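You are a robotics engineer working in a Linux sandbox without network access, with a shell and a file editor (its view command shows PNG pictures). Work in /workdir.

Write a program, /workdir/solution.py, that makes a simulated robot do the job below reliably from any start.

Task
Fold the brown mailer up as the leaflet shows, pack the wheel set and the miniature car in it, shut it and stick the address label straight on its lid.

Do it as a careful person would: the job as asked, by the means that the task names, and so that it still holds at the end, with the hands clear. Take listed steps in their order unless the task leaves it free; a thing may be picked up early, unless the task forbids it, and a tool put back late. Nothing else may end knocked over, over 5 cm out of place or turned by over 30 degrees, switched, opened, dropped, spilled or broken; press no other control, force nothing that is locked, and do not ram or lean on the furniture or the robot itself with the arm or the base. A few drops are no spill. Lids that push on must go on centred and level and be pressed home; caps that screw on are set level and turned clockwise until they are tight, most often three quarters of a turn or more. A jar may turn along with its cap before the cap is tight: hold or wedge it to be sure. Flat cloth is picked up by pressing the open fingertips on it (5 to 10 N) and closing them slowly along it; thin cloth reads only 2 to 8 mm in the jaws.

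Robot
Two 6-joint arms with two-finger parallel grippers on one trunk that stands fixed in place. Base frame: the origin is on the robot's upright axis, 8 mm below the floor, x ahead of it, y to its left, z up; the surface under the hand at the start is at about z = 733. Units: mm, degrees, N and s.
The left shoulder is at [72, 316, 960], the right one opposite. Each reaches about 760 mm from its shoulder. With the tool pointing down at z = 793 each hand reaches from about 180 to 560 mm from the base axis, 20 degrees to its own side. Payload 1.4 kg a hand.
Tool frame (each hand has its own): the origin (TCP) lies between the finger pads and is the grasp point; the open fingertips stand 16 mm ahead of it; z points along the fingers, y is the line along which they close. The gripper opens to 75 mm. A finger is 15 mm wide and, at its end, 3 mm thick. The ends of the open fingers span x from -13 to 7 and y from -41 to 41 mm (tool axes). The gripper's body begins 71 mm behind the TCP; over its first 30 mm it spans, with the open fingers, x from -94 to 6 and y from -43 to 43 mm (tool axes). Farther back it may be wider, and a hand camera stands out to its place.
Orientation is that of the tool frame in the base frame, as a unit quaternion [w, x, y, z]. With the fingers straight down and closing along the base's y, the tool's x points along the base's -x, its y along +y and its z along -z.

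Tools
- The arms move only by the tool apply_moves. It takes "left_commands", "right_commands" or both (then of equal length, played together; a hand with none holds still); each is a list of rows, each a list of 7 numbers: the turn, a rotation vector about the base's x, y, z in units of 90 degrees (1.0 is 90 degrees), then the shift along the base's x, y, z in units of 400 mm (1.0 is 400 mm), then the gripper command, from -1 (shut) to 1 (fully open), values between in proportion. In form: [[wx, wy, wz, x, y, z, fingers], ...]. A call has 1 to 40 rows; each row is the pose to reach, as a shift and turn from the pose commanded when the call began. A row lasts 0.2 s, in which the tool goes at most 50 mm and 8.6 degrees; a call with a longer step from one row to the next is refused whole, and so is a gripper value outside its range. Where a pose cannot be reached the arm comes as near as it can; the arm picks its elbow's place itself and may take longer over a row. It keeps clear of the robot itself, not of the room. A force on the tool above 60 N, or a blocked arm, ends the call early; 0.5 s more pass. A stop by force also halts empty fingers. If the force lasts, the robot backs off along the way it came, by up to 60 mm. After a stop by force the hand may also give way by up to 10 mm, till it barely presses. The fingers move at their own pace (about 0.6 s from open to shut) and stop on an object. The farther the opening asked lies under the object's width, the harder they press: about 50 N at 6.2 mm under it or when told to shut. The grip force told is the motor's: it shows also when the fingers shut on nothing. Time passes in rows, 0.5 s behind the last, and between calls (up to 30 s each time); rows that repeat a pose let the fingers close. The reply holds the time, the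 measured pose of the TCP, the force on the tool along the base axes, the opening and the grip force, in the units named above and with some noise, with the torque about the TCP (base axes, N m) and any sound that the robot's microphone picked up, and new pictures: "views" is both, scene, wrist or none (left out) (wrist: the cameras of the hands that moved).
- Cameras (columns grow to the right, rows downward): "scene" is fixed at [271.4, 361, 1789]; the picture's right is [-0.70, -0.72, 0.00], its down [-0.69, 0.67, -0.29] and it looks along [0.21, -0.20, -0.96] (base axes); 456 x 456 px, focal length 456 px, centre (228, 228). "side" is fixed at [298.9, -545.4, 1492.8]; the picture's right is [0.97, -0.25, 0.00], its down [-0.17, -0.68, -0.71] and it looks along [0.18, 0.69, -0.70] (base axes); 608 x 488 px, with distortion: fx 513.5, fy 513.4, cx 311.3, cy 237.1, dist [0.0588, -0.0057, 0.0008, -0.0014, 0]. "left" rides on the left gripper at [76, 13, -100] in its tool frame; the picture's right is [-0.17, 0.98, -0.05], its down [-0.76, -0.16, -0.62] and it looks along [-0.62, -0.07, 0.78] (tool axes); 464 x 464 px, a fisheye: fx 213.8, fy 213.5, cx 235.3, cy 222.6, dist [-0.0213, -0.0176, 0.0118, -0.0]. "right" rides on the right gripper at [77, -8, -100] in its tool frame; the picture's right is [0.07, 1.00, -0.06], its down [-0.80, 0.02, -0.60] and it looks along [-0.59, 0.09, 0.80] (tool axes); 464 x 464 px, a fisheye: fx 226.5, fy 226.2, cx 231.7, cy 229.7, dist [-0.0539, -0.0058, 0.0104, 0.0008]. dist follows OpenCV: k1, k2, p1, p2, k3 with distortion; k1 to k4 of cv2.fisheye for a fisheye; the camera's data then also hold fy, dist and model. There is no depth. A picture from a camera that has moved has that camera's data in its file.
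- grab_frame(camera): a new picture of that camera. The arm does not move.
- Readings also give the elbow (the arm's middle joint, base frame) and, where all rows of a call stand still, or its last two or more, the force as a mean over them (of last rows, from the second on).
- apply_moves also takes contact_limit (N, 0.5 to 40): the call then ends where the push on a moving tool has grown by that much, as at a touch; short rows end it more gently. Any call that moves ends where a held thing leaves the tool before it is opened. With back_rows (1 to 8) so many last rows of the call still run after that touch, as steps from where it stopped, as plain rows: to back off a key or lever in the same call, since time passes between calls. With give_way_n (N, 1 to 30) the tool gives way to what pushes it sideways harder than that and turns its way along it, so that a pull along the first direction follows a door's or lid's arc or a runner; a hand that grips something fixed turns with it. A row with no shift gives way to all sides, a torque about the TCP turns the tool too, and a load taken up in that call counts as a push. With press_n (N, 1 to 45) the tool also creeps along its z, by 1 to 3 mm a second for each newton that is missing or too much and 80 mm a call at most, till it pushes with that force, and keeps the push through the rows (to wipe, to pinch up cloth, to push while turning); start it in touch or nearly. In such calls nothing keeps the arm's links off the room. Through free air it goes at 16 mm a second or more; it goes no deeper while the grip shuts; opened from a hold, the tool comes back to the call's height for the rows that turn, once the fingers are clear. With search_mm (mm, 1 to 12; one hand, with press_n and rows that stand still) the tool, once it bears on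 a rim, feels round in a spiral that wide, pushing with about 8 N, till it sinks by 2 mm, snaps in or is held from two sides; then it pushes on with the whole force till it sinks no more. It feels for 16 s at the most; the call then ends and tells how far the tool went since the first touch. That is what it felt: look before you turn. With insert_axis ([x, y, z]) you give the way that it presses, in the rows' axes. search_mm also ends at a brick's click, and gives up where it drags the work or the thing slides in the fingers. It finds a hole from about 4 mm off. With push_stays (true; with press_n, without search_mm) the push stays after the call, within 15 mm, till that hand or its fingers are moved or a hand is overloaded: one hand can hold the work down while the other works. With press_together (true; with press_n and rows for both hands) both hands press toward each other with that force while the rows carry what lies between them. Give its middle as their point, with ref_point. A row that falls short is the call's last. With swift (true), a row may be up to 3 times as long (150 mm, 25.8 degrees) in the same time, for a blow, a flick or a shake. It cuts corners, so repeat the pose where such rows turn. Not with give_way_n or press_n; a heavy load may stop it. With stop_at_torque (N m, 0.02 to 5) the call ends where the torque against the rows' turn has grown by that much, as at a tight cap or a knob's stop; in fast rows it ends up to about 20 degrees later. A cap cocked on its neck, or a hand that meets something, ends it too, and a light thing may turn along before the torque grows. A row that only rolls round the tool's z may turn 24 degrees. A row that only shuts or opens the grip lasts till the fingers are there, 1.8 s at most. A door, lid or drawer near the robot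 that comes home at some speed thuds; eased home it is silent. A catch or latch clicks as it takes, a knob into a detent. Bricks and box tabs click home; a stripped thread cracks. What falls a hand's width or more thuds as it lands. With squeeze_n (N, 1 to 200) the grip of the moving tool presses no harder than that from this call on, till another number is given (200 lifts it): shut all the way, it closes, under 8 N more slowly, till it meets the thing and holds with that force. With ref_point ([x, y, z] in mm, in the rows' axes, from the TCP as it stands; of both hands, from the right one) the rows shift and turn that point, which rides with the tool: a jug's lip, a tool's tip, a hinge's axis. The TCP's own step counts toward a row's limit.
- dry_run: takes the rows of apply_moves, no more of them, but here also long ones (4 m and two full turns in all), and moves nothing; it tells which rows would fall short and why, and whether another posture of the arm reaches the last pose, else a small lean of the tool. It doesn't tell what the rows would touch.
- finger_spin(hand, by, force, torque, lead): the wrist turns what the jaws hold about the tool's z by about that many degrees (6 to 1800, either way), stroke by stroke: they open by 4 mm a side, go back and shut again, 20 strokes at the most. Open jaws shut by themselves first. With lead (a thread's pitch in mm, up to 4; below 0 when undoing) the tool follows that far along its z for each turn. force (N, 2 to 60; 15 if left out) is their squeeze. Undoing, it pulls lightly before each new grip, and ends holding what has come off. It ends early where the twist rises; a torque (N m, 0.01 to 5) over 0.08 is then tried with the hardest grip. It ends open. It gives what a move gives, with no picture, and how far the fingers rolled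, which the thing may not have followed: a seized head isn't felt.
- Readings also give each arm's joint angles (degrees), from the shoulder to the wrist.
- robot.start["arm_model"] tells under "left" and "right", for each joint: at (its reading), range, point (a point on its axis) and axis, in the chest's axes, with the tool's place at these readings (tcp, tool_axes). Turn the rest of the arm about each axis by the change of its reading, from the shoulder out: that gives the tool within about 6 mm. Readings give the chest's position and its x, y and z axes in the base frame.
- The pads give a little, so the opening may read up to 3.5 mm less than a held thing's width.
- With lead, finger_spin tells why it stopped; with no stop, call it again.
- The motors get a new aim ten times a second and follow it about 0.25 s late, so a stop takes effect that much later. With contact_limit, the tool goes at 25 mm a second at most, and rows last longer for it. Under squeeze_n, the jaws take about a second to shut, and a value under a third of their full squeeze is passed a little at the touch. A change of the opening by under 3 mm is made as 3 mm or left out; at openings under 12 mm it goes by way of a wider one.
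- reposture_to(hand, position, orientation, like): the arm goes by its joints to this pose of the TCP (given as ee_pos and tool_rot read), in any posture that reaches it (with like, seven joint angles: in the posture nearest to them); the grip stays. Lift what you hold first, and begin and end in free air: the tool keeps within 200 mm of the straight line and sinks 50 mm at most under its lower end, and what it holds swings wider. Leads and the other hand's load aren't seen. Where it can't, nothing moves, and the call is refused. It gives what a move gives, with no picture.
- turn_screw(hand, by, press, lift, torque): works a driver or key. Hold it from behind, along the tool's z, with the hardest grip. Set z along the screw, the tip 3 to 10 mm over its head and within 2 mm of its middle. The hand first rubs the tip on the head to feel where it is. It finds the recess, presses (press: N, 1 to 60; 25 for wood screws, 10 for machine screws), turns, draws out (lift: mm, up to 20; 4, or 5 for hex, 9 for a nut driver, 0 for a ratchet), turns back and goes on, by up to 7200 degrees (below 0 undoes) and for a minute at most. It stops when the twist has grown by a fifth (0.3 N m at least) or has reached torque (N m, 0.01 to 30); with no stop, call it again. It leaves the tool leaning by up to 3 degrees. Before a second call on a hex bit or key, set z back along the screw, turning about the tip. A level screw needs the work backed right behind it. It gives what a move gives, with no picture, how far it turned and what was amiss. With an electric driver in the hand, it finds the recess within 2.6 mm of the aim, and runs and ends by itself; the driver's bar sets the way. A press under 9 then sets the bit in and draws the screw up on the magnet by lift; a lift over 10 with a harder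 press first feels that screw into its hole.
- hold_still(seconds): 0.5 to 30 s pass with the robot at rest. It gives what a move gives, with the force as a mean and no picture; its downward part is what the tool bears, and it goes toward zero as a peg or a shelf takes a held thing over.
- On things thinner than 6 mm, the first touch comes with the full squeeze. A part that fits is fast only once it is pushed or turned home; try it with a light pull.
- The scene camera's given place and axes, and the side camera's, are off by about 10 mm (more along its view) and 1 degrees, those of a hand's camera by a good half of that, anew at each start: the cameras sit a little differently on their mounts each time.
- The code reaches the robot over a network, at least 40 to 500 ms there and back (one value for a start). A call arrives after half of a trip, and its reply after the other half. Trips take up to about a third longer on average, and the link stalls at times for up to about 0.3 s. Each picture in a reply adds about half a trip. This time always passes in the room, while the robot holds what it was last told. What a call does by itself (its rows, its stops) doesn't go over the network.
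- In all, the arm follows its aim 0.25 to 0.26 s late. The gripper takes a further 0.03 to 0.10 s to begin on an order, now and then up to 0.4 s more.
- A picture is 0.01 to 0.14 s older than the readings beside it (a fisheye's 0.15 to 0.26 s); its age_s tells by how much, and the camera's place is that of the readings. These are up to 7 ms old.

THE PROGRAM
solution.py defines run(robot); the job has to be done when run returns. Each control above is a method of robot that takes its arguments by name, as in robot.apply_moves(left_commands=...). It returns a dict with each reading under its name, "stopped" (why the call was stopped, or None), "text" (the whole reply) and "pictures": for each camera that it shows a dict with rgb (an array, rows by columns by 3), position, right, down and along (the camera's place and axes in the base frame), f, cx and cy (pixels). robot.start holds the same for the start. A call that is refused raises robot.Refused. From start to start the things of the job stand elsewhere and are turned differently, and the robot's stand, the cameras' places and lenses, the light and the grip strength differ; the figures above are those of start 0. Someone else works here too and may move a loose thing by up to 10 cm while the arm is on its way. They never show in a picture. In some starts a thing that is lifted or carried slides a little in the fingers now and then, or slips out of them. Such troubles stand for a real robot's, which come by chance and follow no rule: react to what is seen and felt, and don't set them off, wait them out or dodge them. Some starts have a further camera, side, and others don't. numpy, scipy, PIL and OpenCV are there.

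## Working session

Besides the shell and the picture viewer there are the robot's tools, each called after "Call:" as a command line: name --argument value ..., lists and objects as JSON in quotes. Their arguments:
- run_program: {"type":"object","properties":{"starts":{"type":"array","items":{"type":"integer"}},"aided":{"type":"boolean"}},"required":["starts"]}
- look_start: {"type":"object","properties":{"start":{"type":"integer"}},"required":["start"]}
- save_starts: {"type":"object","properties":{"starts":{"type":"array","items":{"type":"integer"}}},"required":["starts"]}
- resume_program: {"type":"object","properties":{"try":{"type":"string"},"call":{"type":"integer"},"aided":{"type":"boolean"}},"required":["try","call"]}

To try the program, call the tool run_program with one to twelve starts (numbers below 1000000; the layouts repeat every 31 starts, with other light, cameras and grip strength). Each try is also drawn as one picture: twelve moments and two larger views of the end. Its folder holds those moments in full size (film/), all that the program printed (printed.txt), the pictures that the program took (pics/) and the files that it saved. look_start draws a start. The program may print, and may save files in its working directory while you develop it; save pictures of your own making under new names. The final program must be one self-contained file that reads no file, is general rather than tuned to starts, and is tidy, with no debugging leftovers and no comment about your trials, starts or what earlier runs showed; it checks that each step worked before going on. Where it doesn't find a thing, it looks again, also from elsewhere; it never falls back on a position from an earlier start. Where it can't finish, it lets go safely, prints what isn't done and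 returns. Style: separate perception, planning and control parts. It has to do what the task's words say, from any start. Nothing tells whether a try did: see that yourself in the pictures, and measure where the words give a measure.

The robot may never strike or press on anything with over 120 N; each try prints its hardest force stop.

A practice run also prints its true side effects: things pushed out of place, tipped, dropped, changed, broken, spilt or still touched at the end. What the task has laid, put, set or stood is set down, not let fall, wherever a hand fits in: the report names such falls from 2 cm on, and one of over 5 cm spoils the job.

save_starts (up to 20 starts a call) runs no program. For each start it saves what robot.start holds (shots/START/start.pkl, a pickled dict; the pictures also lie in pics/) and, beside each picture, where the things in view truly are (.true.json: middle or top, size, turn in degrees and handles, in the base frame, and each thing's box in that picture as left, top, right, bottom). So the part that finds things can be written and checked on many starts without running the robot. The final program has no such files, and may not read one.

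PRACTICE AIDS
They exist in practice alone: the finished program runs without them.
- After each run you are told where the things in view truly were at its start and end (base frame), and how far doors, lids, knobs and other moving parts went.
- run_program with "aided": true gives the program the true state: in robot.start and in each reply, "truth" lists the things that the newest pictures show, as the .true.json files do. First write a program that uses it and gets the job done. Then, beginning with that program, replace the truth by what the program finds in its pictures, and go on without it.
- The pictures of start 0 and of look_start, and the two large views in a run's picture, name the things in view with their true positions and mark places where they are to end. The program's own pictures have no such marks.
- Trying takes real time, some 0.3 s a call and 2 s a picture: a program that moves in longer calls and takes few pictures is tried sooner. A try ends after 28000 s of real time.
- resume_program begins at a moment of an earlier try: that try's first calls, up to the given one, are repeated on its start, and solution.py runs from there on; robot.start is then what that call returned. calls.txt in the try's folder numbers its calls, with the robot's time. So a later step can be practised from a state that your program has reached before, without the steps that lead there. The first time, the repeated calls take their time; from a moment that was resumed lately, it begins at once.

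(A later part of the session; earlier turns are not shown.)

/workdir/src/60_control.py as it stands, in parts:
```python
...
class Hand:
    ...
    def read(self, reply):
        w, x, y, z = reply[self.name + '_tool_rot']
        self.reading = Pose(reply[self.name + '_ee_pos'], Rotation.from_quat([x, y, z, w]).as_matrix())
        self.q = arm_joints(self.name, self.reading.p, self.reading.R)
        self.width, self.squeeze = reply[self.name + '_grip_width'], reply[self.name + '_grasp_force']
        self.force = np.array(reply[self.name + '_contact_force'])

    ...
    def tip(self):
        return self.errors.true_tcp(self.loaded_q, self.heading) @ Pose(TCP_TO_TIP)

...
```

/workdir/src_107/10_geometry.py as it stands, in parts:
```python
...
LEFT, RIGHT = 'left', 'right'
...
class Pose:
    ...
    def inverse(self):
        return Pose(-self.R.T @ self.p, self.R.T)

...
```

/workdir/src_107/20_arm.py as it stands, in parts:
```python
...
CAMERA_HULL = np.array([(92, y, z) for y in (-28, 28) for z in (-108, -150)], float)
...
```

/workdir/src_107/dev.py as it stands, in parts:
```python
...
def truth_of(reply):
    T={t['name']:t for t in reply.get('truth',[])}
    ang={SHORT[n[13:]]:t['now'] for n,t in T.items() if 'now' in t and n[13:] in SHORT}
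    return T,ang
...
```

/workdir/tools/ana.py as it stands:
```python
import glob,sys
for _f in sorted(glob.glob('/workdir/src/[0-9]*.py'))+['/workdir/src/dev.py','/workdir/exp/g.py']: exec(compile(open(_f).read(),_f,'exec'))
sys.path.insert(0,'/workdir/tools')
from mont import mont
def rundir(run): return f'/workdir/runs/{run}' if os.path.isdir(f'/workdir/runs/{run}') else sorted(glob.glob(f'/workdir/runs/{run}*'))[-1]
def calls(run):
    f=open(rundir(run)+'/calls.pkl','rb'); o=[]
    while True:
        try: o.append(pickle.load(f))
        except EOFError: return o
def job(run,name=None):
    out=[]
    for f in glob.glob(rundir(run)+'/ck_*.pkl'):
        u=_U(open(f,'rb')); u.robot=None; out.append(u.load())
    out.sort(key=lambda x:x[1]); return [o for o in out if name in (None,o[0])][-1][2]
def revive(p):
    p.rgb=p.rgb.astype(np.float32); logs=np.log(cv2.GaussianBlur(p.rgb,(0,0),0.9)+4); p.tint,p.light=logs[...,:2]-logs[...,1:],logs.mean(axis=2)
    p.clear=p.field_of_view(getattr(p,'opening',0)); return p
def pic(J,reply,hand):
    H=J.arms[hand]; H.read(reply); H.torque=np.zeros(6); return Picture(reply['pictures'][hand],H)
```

View /tmp/m.png

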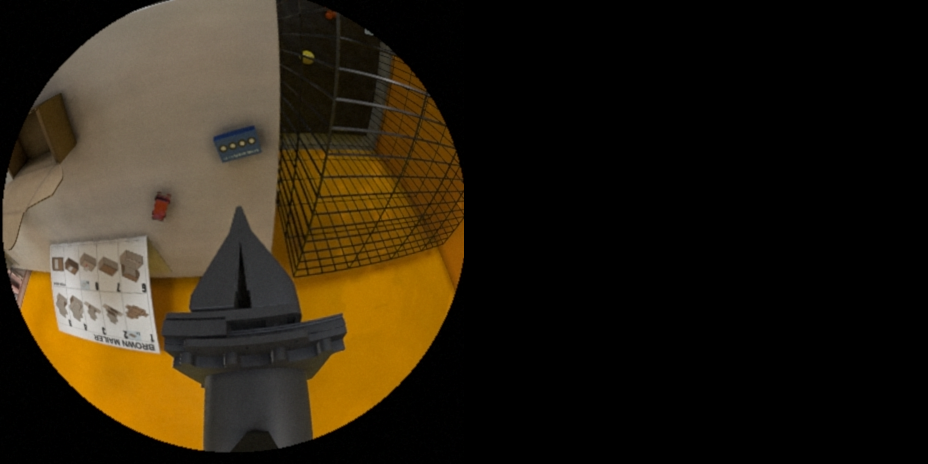

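```bash
cd /workdir && ls runs/114_start96/film | head -30; python - <<'E'
exec(open('/workdir/tools/ana.py').read())
C=calls('114_start96'); J=job('114_start96'); H=J.arms[LEFT]
for n in (292,301,310):
    H.read(C[n][2]); H.torque*=0
    hull=J.table.pose.inverse()@(H.tip@CAMERA_HULL); print(n,H.tip.R[:,0].round(2),hull.min(0).round(),hull.max(0).round())
import glob
for d in sorted(glob.glob('runs/11[34]_*')):
    J=job(d[5:]); C=calls(d[5:])
    for c in C:
        t=truth_of(c[2])[0].get('crate cover')
        if t: print(d[5:],(J.table.pose.inverse()@(J.W@np.array(t['corners'] if 'corners' in t else [t['centre']],float))).round()[:2].tolist()); break
print(t.keys(), set(k for c in C for k in truth_of(c[2])[0] if 'mailer' not in k))
E
grep -n "CAMERA_HULL\|def gripper_hull" -A3 src/20_arm.py | head -40
```

```text
00_0s.png
01_27s.png
02_85s.png
03_115s.png
04_178s.png
05_222s.png
06_309s.png
07_385s.png
08_531s.png
09_668s.png
10_877s.png
11_942s.png
292 [-0.3  0.8 -0.5] [188.  56.  65.] [248.  89. 102.]
301 [-0.2  0.8 -0.5] [189.  57.  65.] [248.  89. 102.]
310 [-0.2  0.8 -0.5] [190.  56.  67.] [249.  88. 103.]
113_start70 [[55.0, 682.0, 77.0], [-445.0, 670.0, 77.0]]
113_start72 [[47.0, 684.0, 77.0], [-452.0, 671.0, 77.0]]
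113_start80 [[97.0, 684.0, 77.0], [-403.0, 686.0, 77.0]]
114_start102 [[55.0, 680.0, 77.0], [-445.0, 668.0, 77.0]]
114_start104 [[123.0, 690.0, 77.0], [-376.0, 710.0, 78.0]]
114_start105 [[-17.0, 656.0, 77.0], [-514.0, 599.0, 78.0]]
114_start96 [[69.0, 685.0, 78.0], [-431.0, 680.0, 78.0]]
114_start99 [[61.0, 684.0, 77.0], [-439.0, 676.0, 77.0]]
dict_keys(['name', 'centre', 'corners', 'top_z', 'own_corners', 'lies_open']) {'wheel set', 'cherry jelly jar', 'peach jelly jar', 'address label', 'crate cover', 'grape jelly jar', 'label feeder', 'lemon jelly jar', 'miniature car'}
18:CAMERA_HULL = np.array([(92, y, z) for y in (-28, 28) for z in (-108, -150)], float)
19-
20-
21-def arm_foot(hand):
--
67:def gripper_hull(opening):
68-    """Outer points of the fingers and of the gripper's body, from the point between the fingertips, in tool axes."""
69-    half = opening / 2
70-    corners = [(7, half + 2.4, 0), (-7, half + 2.4, 0), (-26, half + 7, 20), (7, half + 13, 40), (-46, half + 13, 40),
```

```bash
cd /workdir; python - <<'E'
exec(open('/workdir/tools/ana.py').read())
import glob
for d in sorted(glob.glob('runs/11[34]_*')+glob.glob('runs/107_*')):
    J=job(d[5:]); C=calls(d[5:])
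    for c in C:
        t=truth_of(c[2])[0].get('crate cover')
        if t:
            P=(J.table.pose.inverse()@(J.W@np.array(t['own_corners'],float))).round().astype(int); print(d[5:],P[np.argsort(P[:,1])[:2]].tolist()); break
E
python -c "
import cv2;im=cv2.imread('/workdir/runs/114_start96/film/10_877s.png');print(im.shape);cv2.imwrite('/tmp/m.png',im)"; sed -n 60,80p src/20_arm.py; sed -n '/def swept/,/def is_at/p' src/70_job.py; sed -n '/^def plan_parking/,/^def /p' src/56_stations.py
```

```text
107_start66 [[-438, 84, 79], [61, 84, 78]]
107_start78 [[83, 86, 77], [-415, 109, 79]]
107_start91 [[-436, 88, 79], [63, 90, 77]]
107_start92 [[-445, 78, 79], [55, 84, 77]]
113_start70 [[-449, 70, 78], [51, 82, 77]]
113_start72 [[-454, 72, 78], [45, 85, 77]]
113_start80 [[76, 84, 77], [-424, 86, 78]]
114_start102 [[-449, 68, 78], [51, 80, 77]]
114_start104 [[81, 91, 77], [-418, 111, 79]]
114_start105 [[-463, 0, 79], [33, 58, 77]]
114_start96 [[-442, 81, 79], [57, 86, 78]]
114_start99 [[-446, 76, 79], [53, 84, 77]]
(400, 640, 3)
    yaw, pitch, wrist = -SIDE[hand] * q[..., 0], q[..., 1:4].sum(axis=-1), p - R @ WRIST_TO_TCP
    forearm = wrist - WRIST * np.stack([sin(pitch) * cos(yaw), sin(pitch) * sin(yaw), cos(pitch)], axis=-1)
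    balls = ((forearm, 56), (wrist, 39), (p + R @ vec(-44, 0, -74), 70), (p + R @ vec(84, 0, -137), 20))
    gap = np.min([box_distance(centre - middle, half) - radius for centre, radius in balls for middle, half in BODY], axis=0)
    return np.concatenate([q - JOINT_RANGE[:, 0], JOINT_RANGE[:, 1] - q, q[..., 2:3] - STRETCHED_ELBOW, gap[..., None] / 3], axis=-1)


def gripper_hull(opening):
    """Outer points of the fingers and of the gripper's body, from the point between the fingertips, in tool axes."""
    half = opening / 2
    corners = [(7, half + 2.4, 0), (-7, half + 2.4, 0), (-26, half + 7, 20), (7, half + 13, 40), (-46, half + 13, 40),
               (-70, half + 15, 55), (7, 32, 70), (-100, 30, 65), (7, 62, 78), (-44, 66, 75), (-95, 62, 78), (7, 62, 102),
               (-18, 62, 90), (-44, 62, 102), (-70, 62, 90), (-95, 62, 102), (-12, 32, 200), (-76, 32, 200)]
    return np.array([(x, side * y, -back) for x, y, back in corners for side in (-1, 1)], float)


def gravity_torques(hand, q):
    """Rough torque of the arm's own weight at each joint, N m."""
    tcp, points, axes = arm_chain(hand, q)
    centres = np.vstack([(points[1:4] + points[2:5]) / 2, points[4] + 20 * tcp.R[:, 2], points[4] + 85 * tcp.R[:, 2]])
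    weights = vec(1.3, 1.0, 0.45, 0.4, 0.55) * 9.81e-3
    def swept(self, route=()):
        """Where on the table the mailer or a hand will pass, or a good would be out of reach behind the lid."""
        hulls = [self.stations[name] @ load.hull[load.hull[:, 2] < 35] for name, load in self.loads.items()]
        hulls += [pose @ (scale * FLAT_OUTLINE) for pose in route for scale in (1, 0.4)]
        hulls += [pose @ FLAT_OUTLINE[np.abs(FLAT_OUTLINE[:, 1]) < 60] for pose in self.quarter_turn]
        return cKDTree(np.vstack(hulls + [behind_the_lid(self.stations['packing'])])[:, :2])

    def parked(self, name, swept, grasp=None):
        return plan_parking(self.arms[LEFT].errors, self.goods[name], self.others(name), swept, self.table, grasp)

    def park(self, name, grasp, swept):
        parked = self.parked(name, swept, grasp)
        with self.guarded():
            self.carry(grasp, [pose.shifted(28 * Z) for pose in (grasp.pose, parked.pose @ grasp.hold)], parked.pose @ grasp.hold)
            self.goods[name] = parked

    def clear_the_way(self, route):
        """Sets aside the goods that lie in the way, if there is a better place for them."""
        def room(good):
            return swept.query(good.footprint()[:, :2])[0].min()

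        swept = self.swept(route)
        for _ in range(4):
            blocking = [name for name, good in self.goods.items() if room(good) < min(14, room(self.parked(name, swept)) - 8)]
            if not blocking:
                return
            name = min(blocking, key=lambda name: np.linalg.norm(self.goods[name].pose.p - arm_foot(LEFT)))
            self.retire(RIGHT)
            self.park(name, self.pick_up(name), swept)
            self.locate_good(name)

    def is_at(self, station, lenience):
def plan_parking(arm, good, others, swept, table, grasp=None):
    """The nearest free place where a good can be set down and taken up again, with its length toward the left shoulder."""
    spots = level_grid(level_pose(450, 300, table.pose.p[2], 0), 250, 450, 10).reshape(-1, 3)
    homeward = (arm_foot(LEFT) - spots) * (1, 1, 0)
    reach, along = np.linalg.norm(homeward, axis=1), unit(homeward)
    outline = spots + [x * along + y * np.cross(Z, along) for x, y in list(product((-1, 0, 1), repeat=2)) * good.size[:2] / 2]
    room = np.min([*swept.query(outline[..., :2])[0] - 20, *table.margin(outline) - 15, table.clearance(spots) - 70, 610 - reach, reach - 290]
                  + [other.distance(spots) - 80 for other in others], axis=0)
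    order = np.argsort(0.03 * np.linalg.norm(spots - good.pose.p, axis=1) - np.minimum(room, 15))
    places = (level_pose(*spots[index], bearing(along[index])) for index in order)
    holds = [option.hold for option in (grasp, Grasp(good, 0, PACKING_LEAN)) if option]
    return Block(next(place for place in places if min(arm.reserves(place @ hold).min() for hold in holds) > JOINT_RESERVE + 2), good.size)
```

View /tmp/m.png

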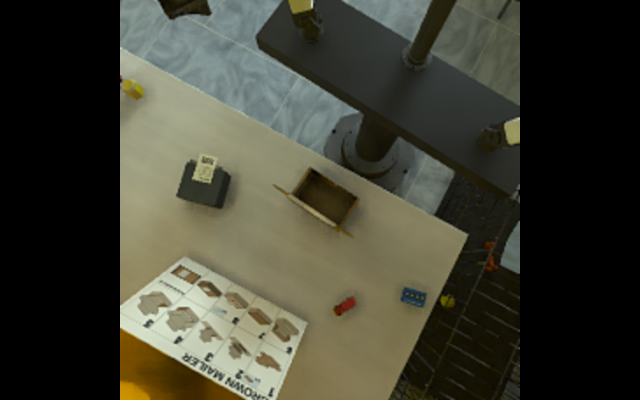

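```bash
cd /workdir && wc -l src/*.py && cat mk.sh && cat exp/g.py
```

```text
   121 src/10_geometry.py
   138 src/20_arm.py
   123 src/30_mailer.py
    39 src/35_things.py
    93 src/40_camera.py
   139 src/42_fit.py
   107 src/44_track.py
   129 src/46_site.py
    71 src/50_paths.py
   324 src/52_folds.py
   156 src/54_goods.py
   192 src/56_stations.py
   209 src/60_control.py
   637 src/70_job.py
    37 src/base0.py
    95 src/dev.py
    33 src/kin0.py
  2643 total
#!/bin/bash
cd /workdir; cat src/[0-9]*.py src/dev.py "$@" > solution.py; python3 tools/lint.py

LONG={'B':'back','F':'front','lid':'lid','flap':'flap'}
for _n,_s in (('left','l'),('right','r')): LONG.update({_s+'be':_n+' back ear',_s+'fe':_n+' front ear',_s+'O':_n+' outer',_s+'T':_n+' top',_s+'I':_n+' inner',_s+'W':_n+' wing'})
USE_TRUTH=False
class DevJob(Job):
    def __init__(s,robot):
        super().__init__(robot); s.ang={}; s.W=Pose(); s.tb=None; s.nfit=0; s.note()
    def note(s):
        T,a=truth_of(s.robot.moved); s.ang.update(a)
        if 'brown mailer' in T: s.tb=true_box(s.robot.moved); s.tilt=T['brown mailer'].get('tilt',0)
    def play(s,moves,frame=None):
        for m in moves:
            before=dict(s.ang); b=s.tb; super().play([m],frame); s.note(); H=s.arms[m.hand]; R=(frame or s.mailer.pose).R.T
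            ch=' '.join('%s=%.0f'%(k,v) for k,v in s.ang.items() if abs(v-before.get(k,0))>=2); e=R@(H.tip.p-H.aim.p)
            if b and (s.tb.gap(b)[0]>6 or s.tb.gap(b)[1]>3 or s.tilt>2) and not (frame and frame.p[0]>100 and s.tb.gap(frame)[0]<12 and s.tilt<3): ch+=' moved%s t%d'%(difference(b,s.tb)[[0,1,5]].round().astype(int),s.tilt)
            t=truth_of(s.robot.moved)[0].get('address label')
            if t and s.verbose and frame and frame.p[2]>s.table_height+50: ch+=' label%s %.0f t%d'%((frame.inverse()@(s.W@t['centre'])).round().astype(int),t['yaw']+s.W.yaw-frame.yaw,t['tilt'])
            if (ch and s.verbose) or (abs(m.steps[-1].pose.p[0]+15)<.1 and m.steps[-1].push.any() and 40<m.steps[-1].grip<60) or 'moved' in ch or np.abs(e).max()>10: print('   #%d %s%s e%s F%s w%.0f'%(s.robot.n,m.hand[0],m.steps[-1].pose.p.round().astype(int),e.round().astype(int),(-R@H.force).round().astype(int),H.width),ch)
    def calibrate(s,v,d):
        P=super().calibrate(v,d); s.note()
        if s.tb: s.W=s.mailer.pose@s.tb.inverse(); print('blank',s.mailer.pose.p,'%.0f'%s.mailer.pose.yaw,'off',(s.mailer.pose.p-s.tb.p),'%.1f'%s.W.yaw)
        if s.calibration.cost>(100 if s.table else 40): print('cal cost %.0f'%s.calibration.cost)
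        if not s.table: s.dump('survey',P,s.mailer)
        return P
    def dump(s,name,P,*more):
        Q=[copy(p) for p in P]
        for p in Q: p.rgb=p.rgb.astype(np.uint8); p.tint=p.light=p.clear=None
        with open(name+'.pkl','wb') as f: _P(f).dump((Q,s.palettes,*more))
    def fit(s,P,expected,ranges):
        s.note(); f=super().fit(P,expected,ranges); true=s.tb and Mailer(s.W@s.tb,{LONG[k]:v for k,v in s.ang.items() if abs(v)>=1 or LONG[k] in expected.angles})
        if true: true.pose.p[2]=s.table_height
        s.dump('fit_%03d'%s.robot.n,P,expected,ranges,true)
        if not true: print(' #%d fit %.2f'%(s.robot.n,f.agreement),f.mailer.pose.p[:2],'%.0f'%f.mailer.pose.yaw,*['%s=%.0f'%(k,f.mailer.angles[n]) for k,n in LONG.items() if n in ranges]); return f
        d=difference(true.pose,f.mailer.pose)[[0,1,5]]; off={k:f.mailer.angles.get(n,0) for k,n in LONG.items() if n in ranges and abs(f.mailer.angles[n])>5 and abs(f.mailer.angles[n]-s.ang.get(k,0))>4 or k in truth_of(s.robot.moved)[1] and k[1:] not in 'TI' and abs(f.mailer.angles.get(n,0)-s.ang.get(k,0))>8}
        off={k:v for k,v in off.items() if not (k=='flap' and (s.ang.get(k,0)<0 or s.ang.get('lid',0)>80) or k[1:] in('be','fe') and s.ang.get(k[0]+'O',0)>85)}
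        if off or np.abs(d).max()>4 or f.agreement<(.6 if expected.angles else .5): print(' #%d fit %.2f'%(s.robot.n,f.agreement),d.round().astype(int),*['%s=%.0f(%.0f)'%(k,v,s.ang.get(k,0)) for k,v in off.items()])
        if USE_TRUTH: f=type('F',(),dict(mailer=Mailer(f.mailer.pose if np.abs(d).max()<3 or not expected.angles else true.pose,true.angles),good=True))
        return f
    def locate_good(s,name):
        g=super().locate_good(name); t=truth_of(s.robot.moved)[0].get(name)
        if t and (np.abs((g.pose.p-s.W@t['centre'])[:2]).max()>6 or abs(wrap(g.pose.yaw-t['yaw'],180))>5): print(' #%d'%s.robot.n,name[:5],g.pose.p[:2].round(),'%.0f'%g.pose.yaw,g.size[:2].round(),*(('err',(g.pose.p-s.W@t['centre'])[:2],'%.0f'%wrap(g.pose.yaw-t['yaw'],180)) if t else ()))
        return g
    def survey(s):
        super().survey(); t=s.table; print('table',t.pose.p,'%.0f'%t.pose.yaw,t.depth,'feeder',t.feeder.pose.p[:2],'%.0f'%t.feeder.pose.yaw,'stations',*['%d,%d,%.0f:%.0f'%(*p.p[:2],p.yaw,s.loads[n].cost(p,t)) for n,p in s.stations.items()])
_fl=fit_label
def fit_label(p,pose):
    l,sh=_fl(p,pose); print('label',p.hand[0],difference(pose,l)[[0,1,5]],'%.2f'%sh); return l,sh
LAST=None
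VERBOSE=''.split()
HOLDS=lambda: {**{k:v for k,v in globals().items() if k.startswith(('HOLD_','GRIP_')) and isinstance(v,list)},**HOLD_BY_FRONT_WALL}
@harness
def run(robot):
    name,J=restore(robot); J=J or DevJob(robot); names=[f.__name__ for f in Job.STEPS]
    if name: J.pinch=getattr(J,'pinch',None); J.hold=HOLDS().get(J.hold_name)
    if name=='survey' or name and not getattr(J,'quarter_turn',None): J.plan()
    for n in names[names.index(name)+1 if name else 0:]:
        J.verbose=n in VERBOSE; J.do(getattr(type(J),n)); J.hold_name=next((k for k,v in HOLDS().items() if v is J.hold),None); checkpoint(robot,n,J)
        if n==LAST: return
    J.come_clear()
```

```bash
cd /workdir && cat src/35_things.py src/54_goods.py
```

```text
# =====================================================================================================
# Models: the other things on the table
# =====================================================================================================

WHEEL_SET, CAR = 'wheel set', 'miniature car'
FEEDER_SIZE, LABEL_SIZE, LABEL_ON_FEEDER = vec(120, 118, 75), vec(54, 80), vec(0, -43, 75)
GOODS_HEIGHT, USUAL_TABLE_HEIGHT = 19.0, 727.0


class Block:
    """A box-shaped thing; its pose is that of the middle of its foot."""

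    def __init__(self, pose, size):
        self.pose, self.size = pose, np.array(size, float)

    def distance(self, points):
        return box_distance(self.pose.inverse() @ points, self.size * (0.5, 0.5, 1))

    def footprint(self):
        return level_grid(self.pose, *self.size[:2] / 2, self.size[1] / 4).reshape(-1, 3)


class Table:
    """The free part of the table; its origin lies at the near left corner, with x toward the leaflet."""

    def __init__(self, pose, depth, feeder):
        self.pose, self.depth, self.feeder = pose, depth, feeder

    def margin(self, points):
        """How far points lie inside the near and the left edge."""
        local = self.pose.inverse() @ points
        return np.minimum(local[..., 0], -local[..., 1])

    def clearance(self, points):
        """How far points are from the feeder and the leaflet; the label, which comes off at a touch, counts as larger than it is."""
        label = box_distance(self.feeder.pose.inverse() @ points - LABEL_ON_FEEDER, (*LABEL_SIZE / 2, 0)) - 8
        return np.min([label, self.feeder.distance(points), self.depth - (self.pose.inverse() @ points)[..., 0]], axis=0)


# =====================================================================================================
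# Planning: the goods and the label
# =====================================================================================================

PACKING_LEAN, GRASP_HEIGHT = 30.0, 7.0
PACKING_PLACES = {WHEEL_SET: 24.0, CAR: -34.0}
OPEN_BOX = Block(Pose(), (190, 120, 70)), Block(Pose(HALF_DEPTH * Y), (260, 60, 230))


class Grasp:
    """The left fingers across a good, leaning along it toward the camera's side."""

    def __init__(self, good, yaw, lean, roll=0.0, off_centre=0.0):
        self.lean, self.opening = lean, min(OPEN, good.size[1] + 28)
        self.fits_box = lean >= PACKING_LEAN and not off_centre
        tip = pointing((off_centre - 3, 0, GRASP_HEIGHT + abs(sin(roll)) * self.opening / 3), X, (lean, 0))
        self.hold = Pose(tip.p, turn(roll * X) @ tip.R)
        self.pose = level_pose(*good.pose.p, yaw) @ self.hold


def plan_grasp(arm, good, others, reserve):
    """The squarest grasp that the arm reaches with room for the fingers, one that fits into the box first; or None."""
    options = [(abs(lean - PACKING_LEAN) + 100 * (lean < PACKING_LEAN) + abs(skew) + 2 * abs(roll) + 9 * abs(off_centre),
                good.pose.yaw + flip + skew, lean, roll, off_centre) for lean, flip, skew, roll, off_centre
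               in product((0, 10, 20, 30, 36, 42, 48), (0, 180), (0, -8, 8, -16, 16), (0, -5, 5, -10, 10), (0, -22, 22))]
    for _, *option in sorted(options):
        grasp = Grasp(good, *option)
        if all(arm.reserves(grasp.pose.shifted(w * Z)).min() > reserve for w in (0, 50)):
            for grasp.opening in (grasp.opening, good.size[1] + 14):
                hull = grasp.pose @ np.vstack([gripper_hull(grasp.opening), CAMERA_HULL])
                if all(other.distance(hull).min() > 2 for other in others):
                    return grasp
    return None


def straddle_good(grasp):
    return [Move(LEFT, [Step(grasp.pose.shifted(60 * Z), grasp.opening)], FAST), Move(LEFT, [grasp.pose], BRISK, rest=1)]


def grip_good(grasp):
    return [Move(LEFT, [Step(grasp.pose, 0)], rest=5, squeeze_n=20)]


def lower_good(path, goal):
    return [Move(LEFT, path, BRISK, carrying=True), Move(LEFT, [goal.shifted(2 * Z)], rest=1, carrying=True),
            Move(LEFT, [Step(goal, 0, -3 * Z)], rest=1)]


def leave_good(pose, width):
    eased = pose.shifted(2 * Z)
    return [Move(LEFT, [eased], rest=2), Move(LEFT, [Step(eased, min(OPEN, width + 12))], rest=3, snap=True, squeeze_n=FULL_SQUEEZE),
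            Move(LEFT, [pose.shifted(20 * Z)], CREEP), Move(LEFT, [pose.shifted(85 * Z)], BRISK)]


def packing_pose(u, grasp):
    return level_pose(u, 1.3 * (grasp.lean - PACKING_LEAN) - 4, CARD, -90) @ grasp.hold


def way_into_box(start, inside):
    """In the box's frame: from before the box over its front wall, from elsewhere round its left end and over the end wall."""
    u, v, _ = start.p
    if u > -170 and v < 0:
        out, over = [(u, v, 100)], [(u / 2, -80, 100)]
    else:
        out, over = [(min(u, -230), v, 40)] if v > 0 else [], [(-210, -10, 60), (-160, -15, 92)]
    over += [(inside.p[0], -15, 92), inside.p + 45 * Z]
    return [start.shifted(33 * Z), *[Pose(point, start.R) for point in out], *[Pose(point, inside.R) for point in over]]


def rake(good):
    """Draws a good that can't be grasped toward the left shoulder, or pushes it off if it lies too near."""
    homeward = (arm_foot(LEFT) - good.pose.p) * (1, 1, 0)
    way, lean = (unit(homeward), 50) if np.linalg.norm(homeward) > 400 else (-unit(homeward), 20)
    behind = np.max((good.pose.p - good.footprint()) @ way)
    tip = pointing(good.pose.p - (behind + 24) * way + 6 * Z, np.cross(Z, homeward), lean * way)
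    return [Move(LEFT, [Step(tip.shifted(45 * Z), 0)], FAST), Move(LEFT, [tip, tip.shifted(110 * way)]),
            Move(LEFT, [tip.shifted(100 * way + 60 * Z)], BRISK)]


LABEL_PLACE = Pose((0, 0, 63))
PINCH_POINT = vec(0, -27, 0)
LABEL_VIEWS = [pointing((-76 * cos(side), 9 - 76 * sin(side), w), (cos(side), sin(side))) for w in (170, 200, 235) for side in (-50, -90, -20)]
BESIDE_LABEL = [Move(LEFT, [Step(pointing((-230, 60, 190), (1, -1)), 0)], FAST)]


class Pinch:
    """The right fingers on the label's free end: the camera on one side, the hand swung aside in the plane of the jaws.

    Its moves are given in the frame of the label as it lies flat, on the feeder or on the lid.
    """

    def __init__(self, side, swing, tilt):
        self.tilt, self.lowest = tilt, 12 + 0.3 * max(side * swing, 0)
        self.awkwardness = abs(swing) / 3 + tilt / 2 - 2 * side
        self.hold = pointing(PINCH_POINT, side * X, (0, -90)) @ Pose(R=turn(side * swing * Y))

    @staticmethod
    def label_at(v, w, tilt):
        return Pose((0, v, w), turn(-tilt * X)) @ Pose(-PINCH_POINT)

    def at(self, v, w, tilt, grip=0.0):
        """The lower fingertip at this place."""
        return Step(self.label_at(v, w, tilt) @ self.hold.shifted(grip / 2 * Z), grip)

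    def peel(self):
        """The lower finger comes up from under the overhang, so that the label bends and isn't pushed end on."""
        under = 4 + 12 * sin(self.tilt) / cos(self.tilt)
        wide = (under + 9) / cos(self.tilt)
        return [Move(RIGHT, [self.at(-38, 40, self.tilt, wide)], FAST, rest=4), Move(RIGHT, [self.at(-46, 5, self.tilt, wide)], BRISK),
                Move(RIGHT, [self.at(v, -under, self.tilt, wide) for v in (-44, -28)], rest=1),
                Move(RIGHT, [self.at(-16 - 10 * cos(self.tilt), 10 * sin(self.tilt), self.tilt)], CREEP, rest=4, squeeze_n=FULL_SQUEEZE),
                Move(RIGHT, [self.at(-28, 55, self.tilt)], CREEP), Move(RIGHT, [self.at(-28, 95, self.tilt)])]

    def show(self):
        return [Move(RIGHT, [self.at(-15, 62, 32)], BRISK, rest=4)]

    def lay(self):
        path = [self.at(PINCH_POINT[1] + w ** 2 / 120, w, 27 + w / 8) for w in np.linspace(42, self.lowest, 4)]
        return [Move(RIGHT, path, rest=1)]

    def leave(self):
        path = [self.at(PINCH_POINT[1] + self.lowest ** 2 / 120 - back, self.lowest, 28, 8) for back in (0, 24)]
        return [Move(RIGHT, path[:1], rest=3), Move(RIGHT, path[1:], CREEP), Move(RIGHT, [path[1].pose.shifted((130, 10, 50))], BRISK)]

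    def correct(self, seen):
        """Takes in where the label is seen while it is shown; gives how far it sat askew in the fingers."""
        aside, ahead, *_, skew = difference(self.shown, seen)
        self.hold = level_pose(aside, ahead, 0, skew).inverse() @ self.hold
        return abs(skew)

    shown = label_at(-15, 62, 36)


def plan_pinch(arm, label, places):
    """The squarest pinch that the arm reaches on the feeder and at one of the places where the label may have to go."""
    def lack(moves, frame):
        return max(JOINT_RESERVE + 2 - min(arm.reserves(frame @ step.pose).min() for move in moves for step in move.steps), 0)

    def cost(pinch):
        return pinch.awkwardness + 5 * (lack(pinch.peel()[1:-1], label) + min(lack(pinch.lay() + pinch.leave()[:2], place) for place in places))

    return min((Pinch(*values) for values in product((1, -1), range(-60, 61, 10), (32, 40, 48, 55))), key=cost)


def press_label(u, v, lean):
    def at(w, force=0.0):
        return Step(pointing((u, v, w), NEAR_SIDE, (lean, 0)), 0, -force * Z)

    return [Move(LEFT, [at(18)], BRISK), Move(LEFT, [at(0), at(0, 8)], rest=2), Move(LEFT, [at(0), at(18)], BRISK)]


PIN_LABEL = press_label(0, 28, -25)[:2]
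SMOOTH_LABEL = [move for u, v in ((0, 33), (0, 20), (0, 7), (0, -7), (0, -20), (0, -33), (20, -33), (20, 0), (20, 33), (-20, 33), (-20, 0), (-20, -33))
                for move in press_label(u, v, -15)]
```

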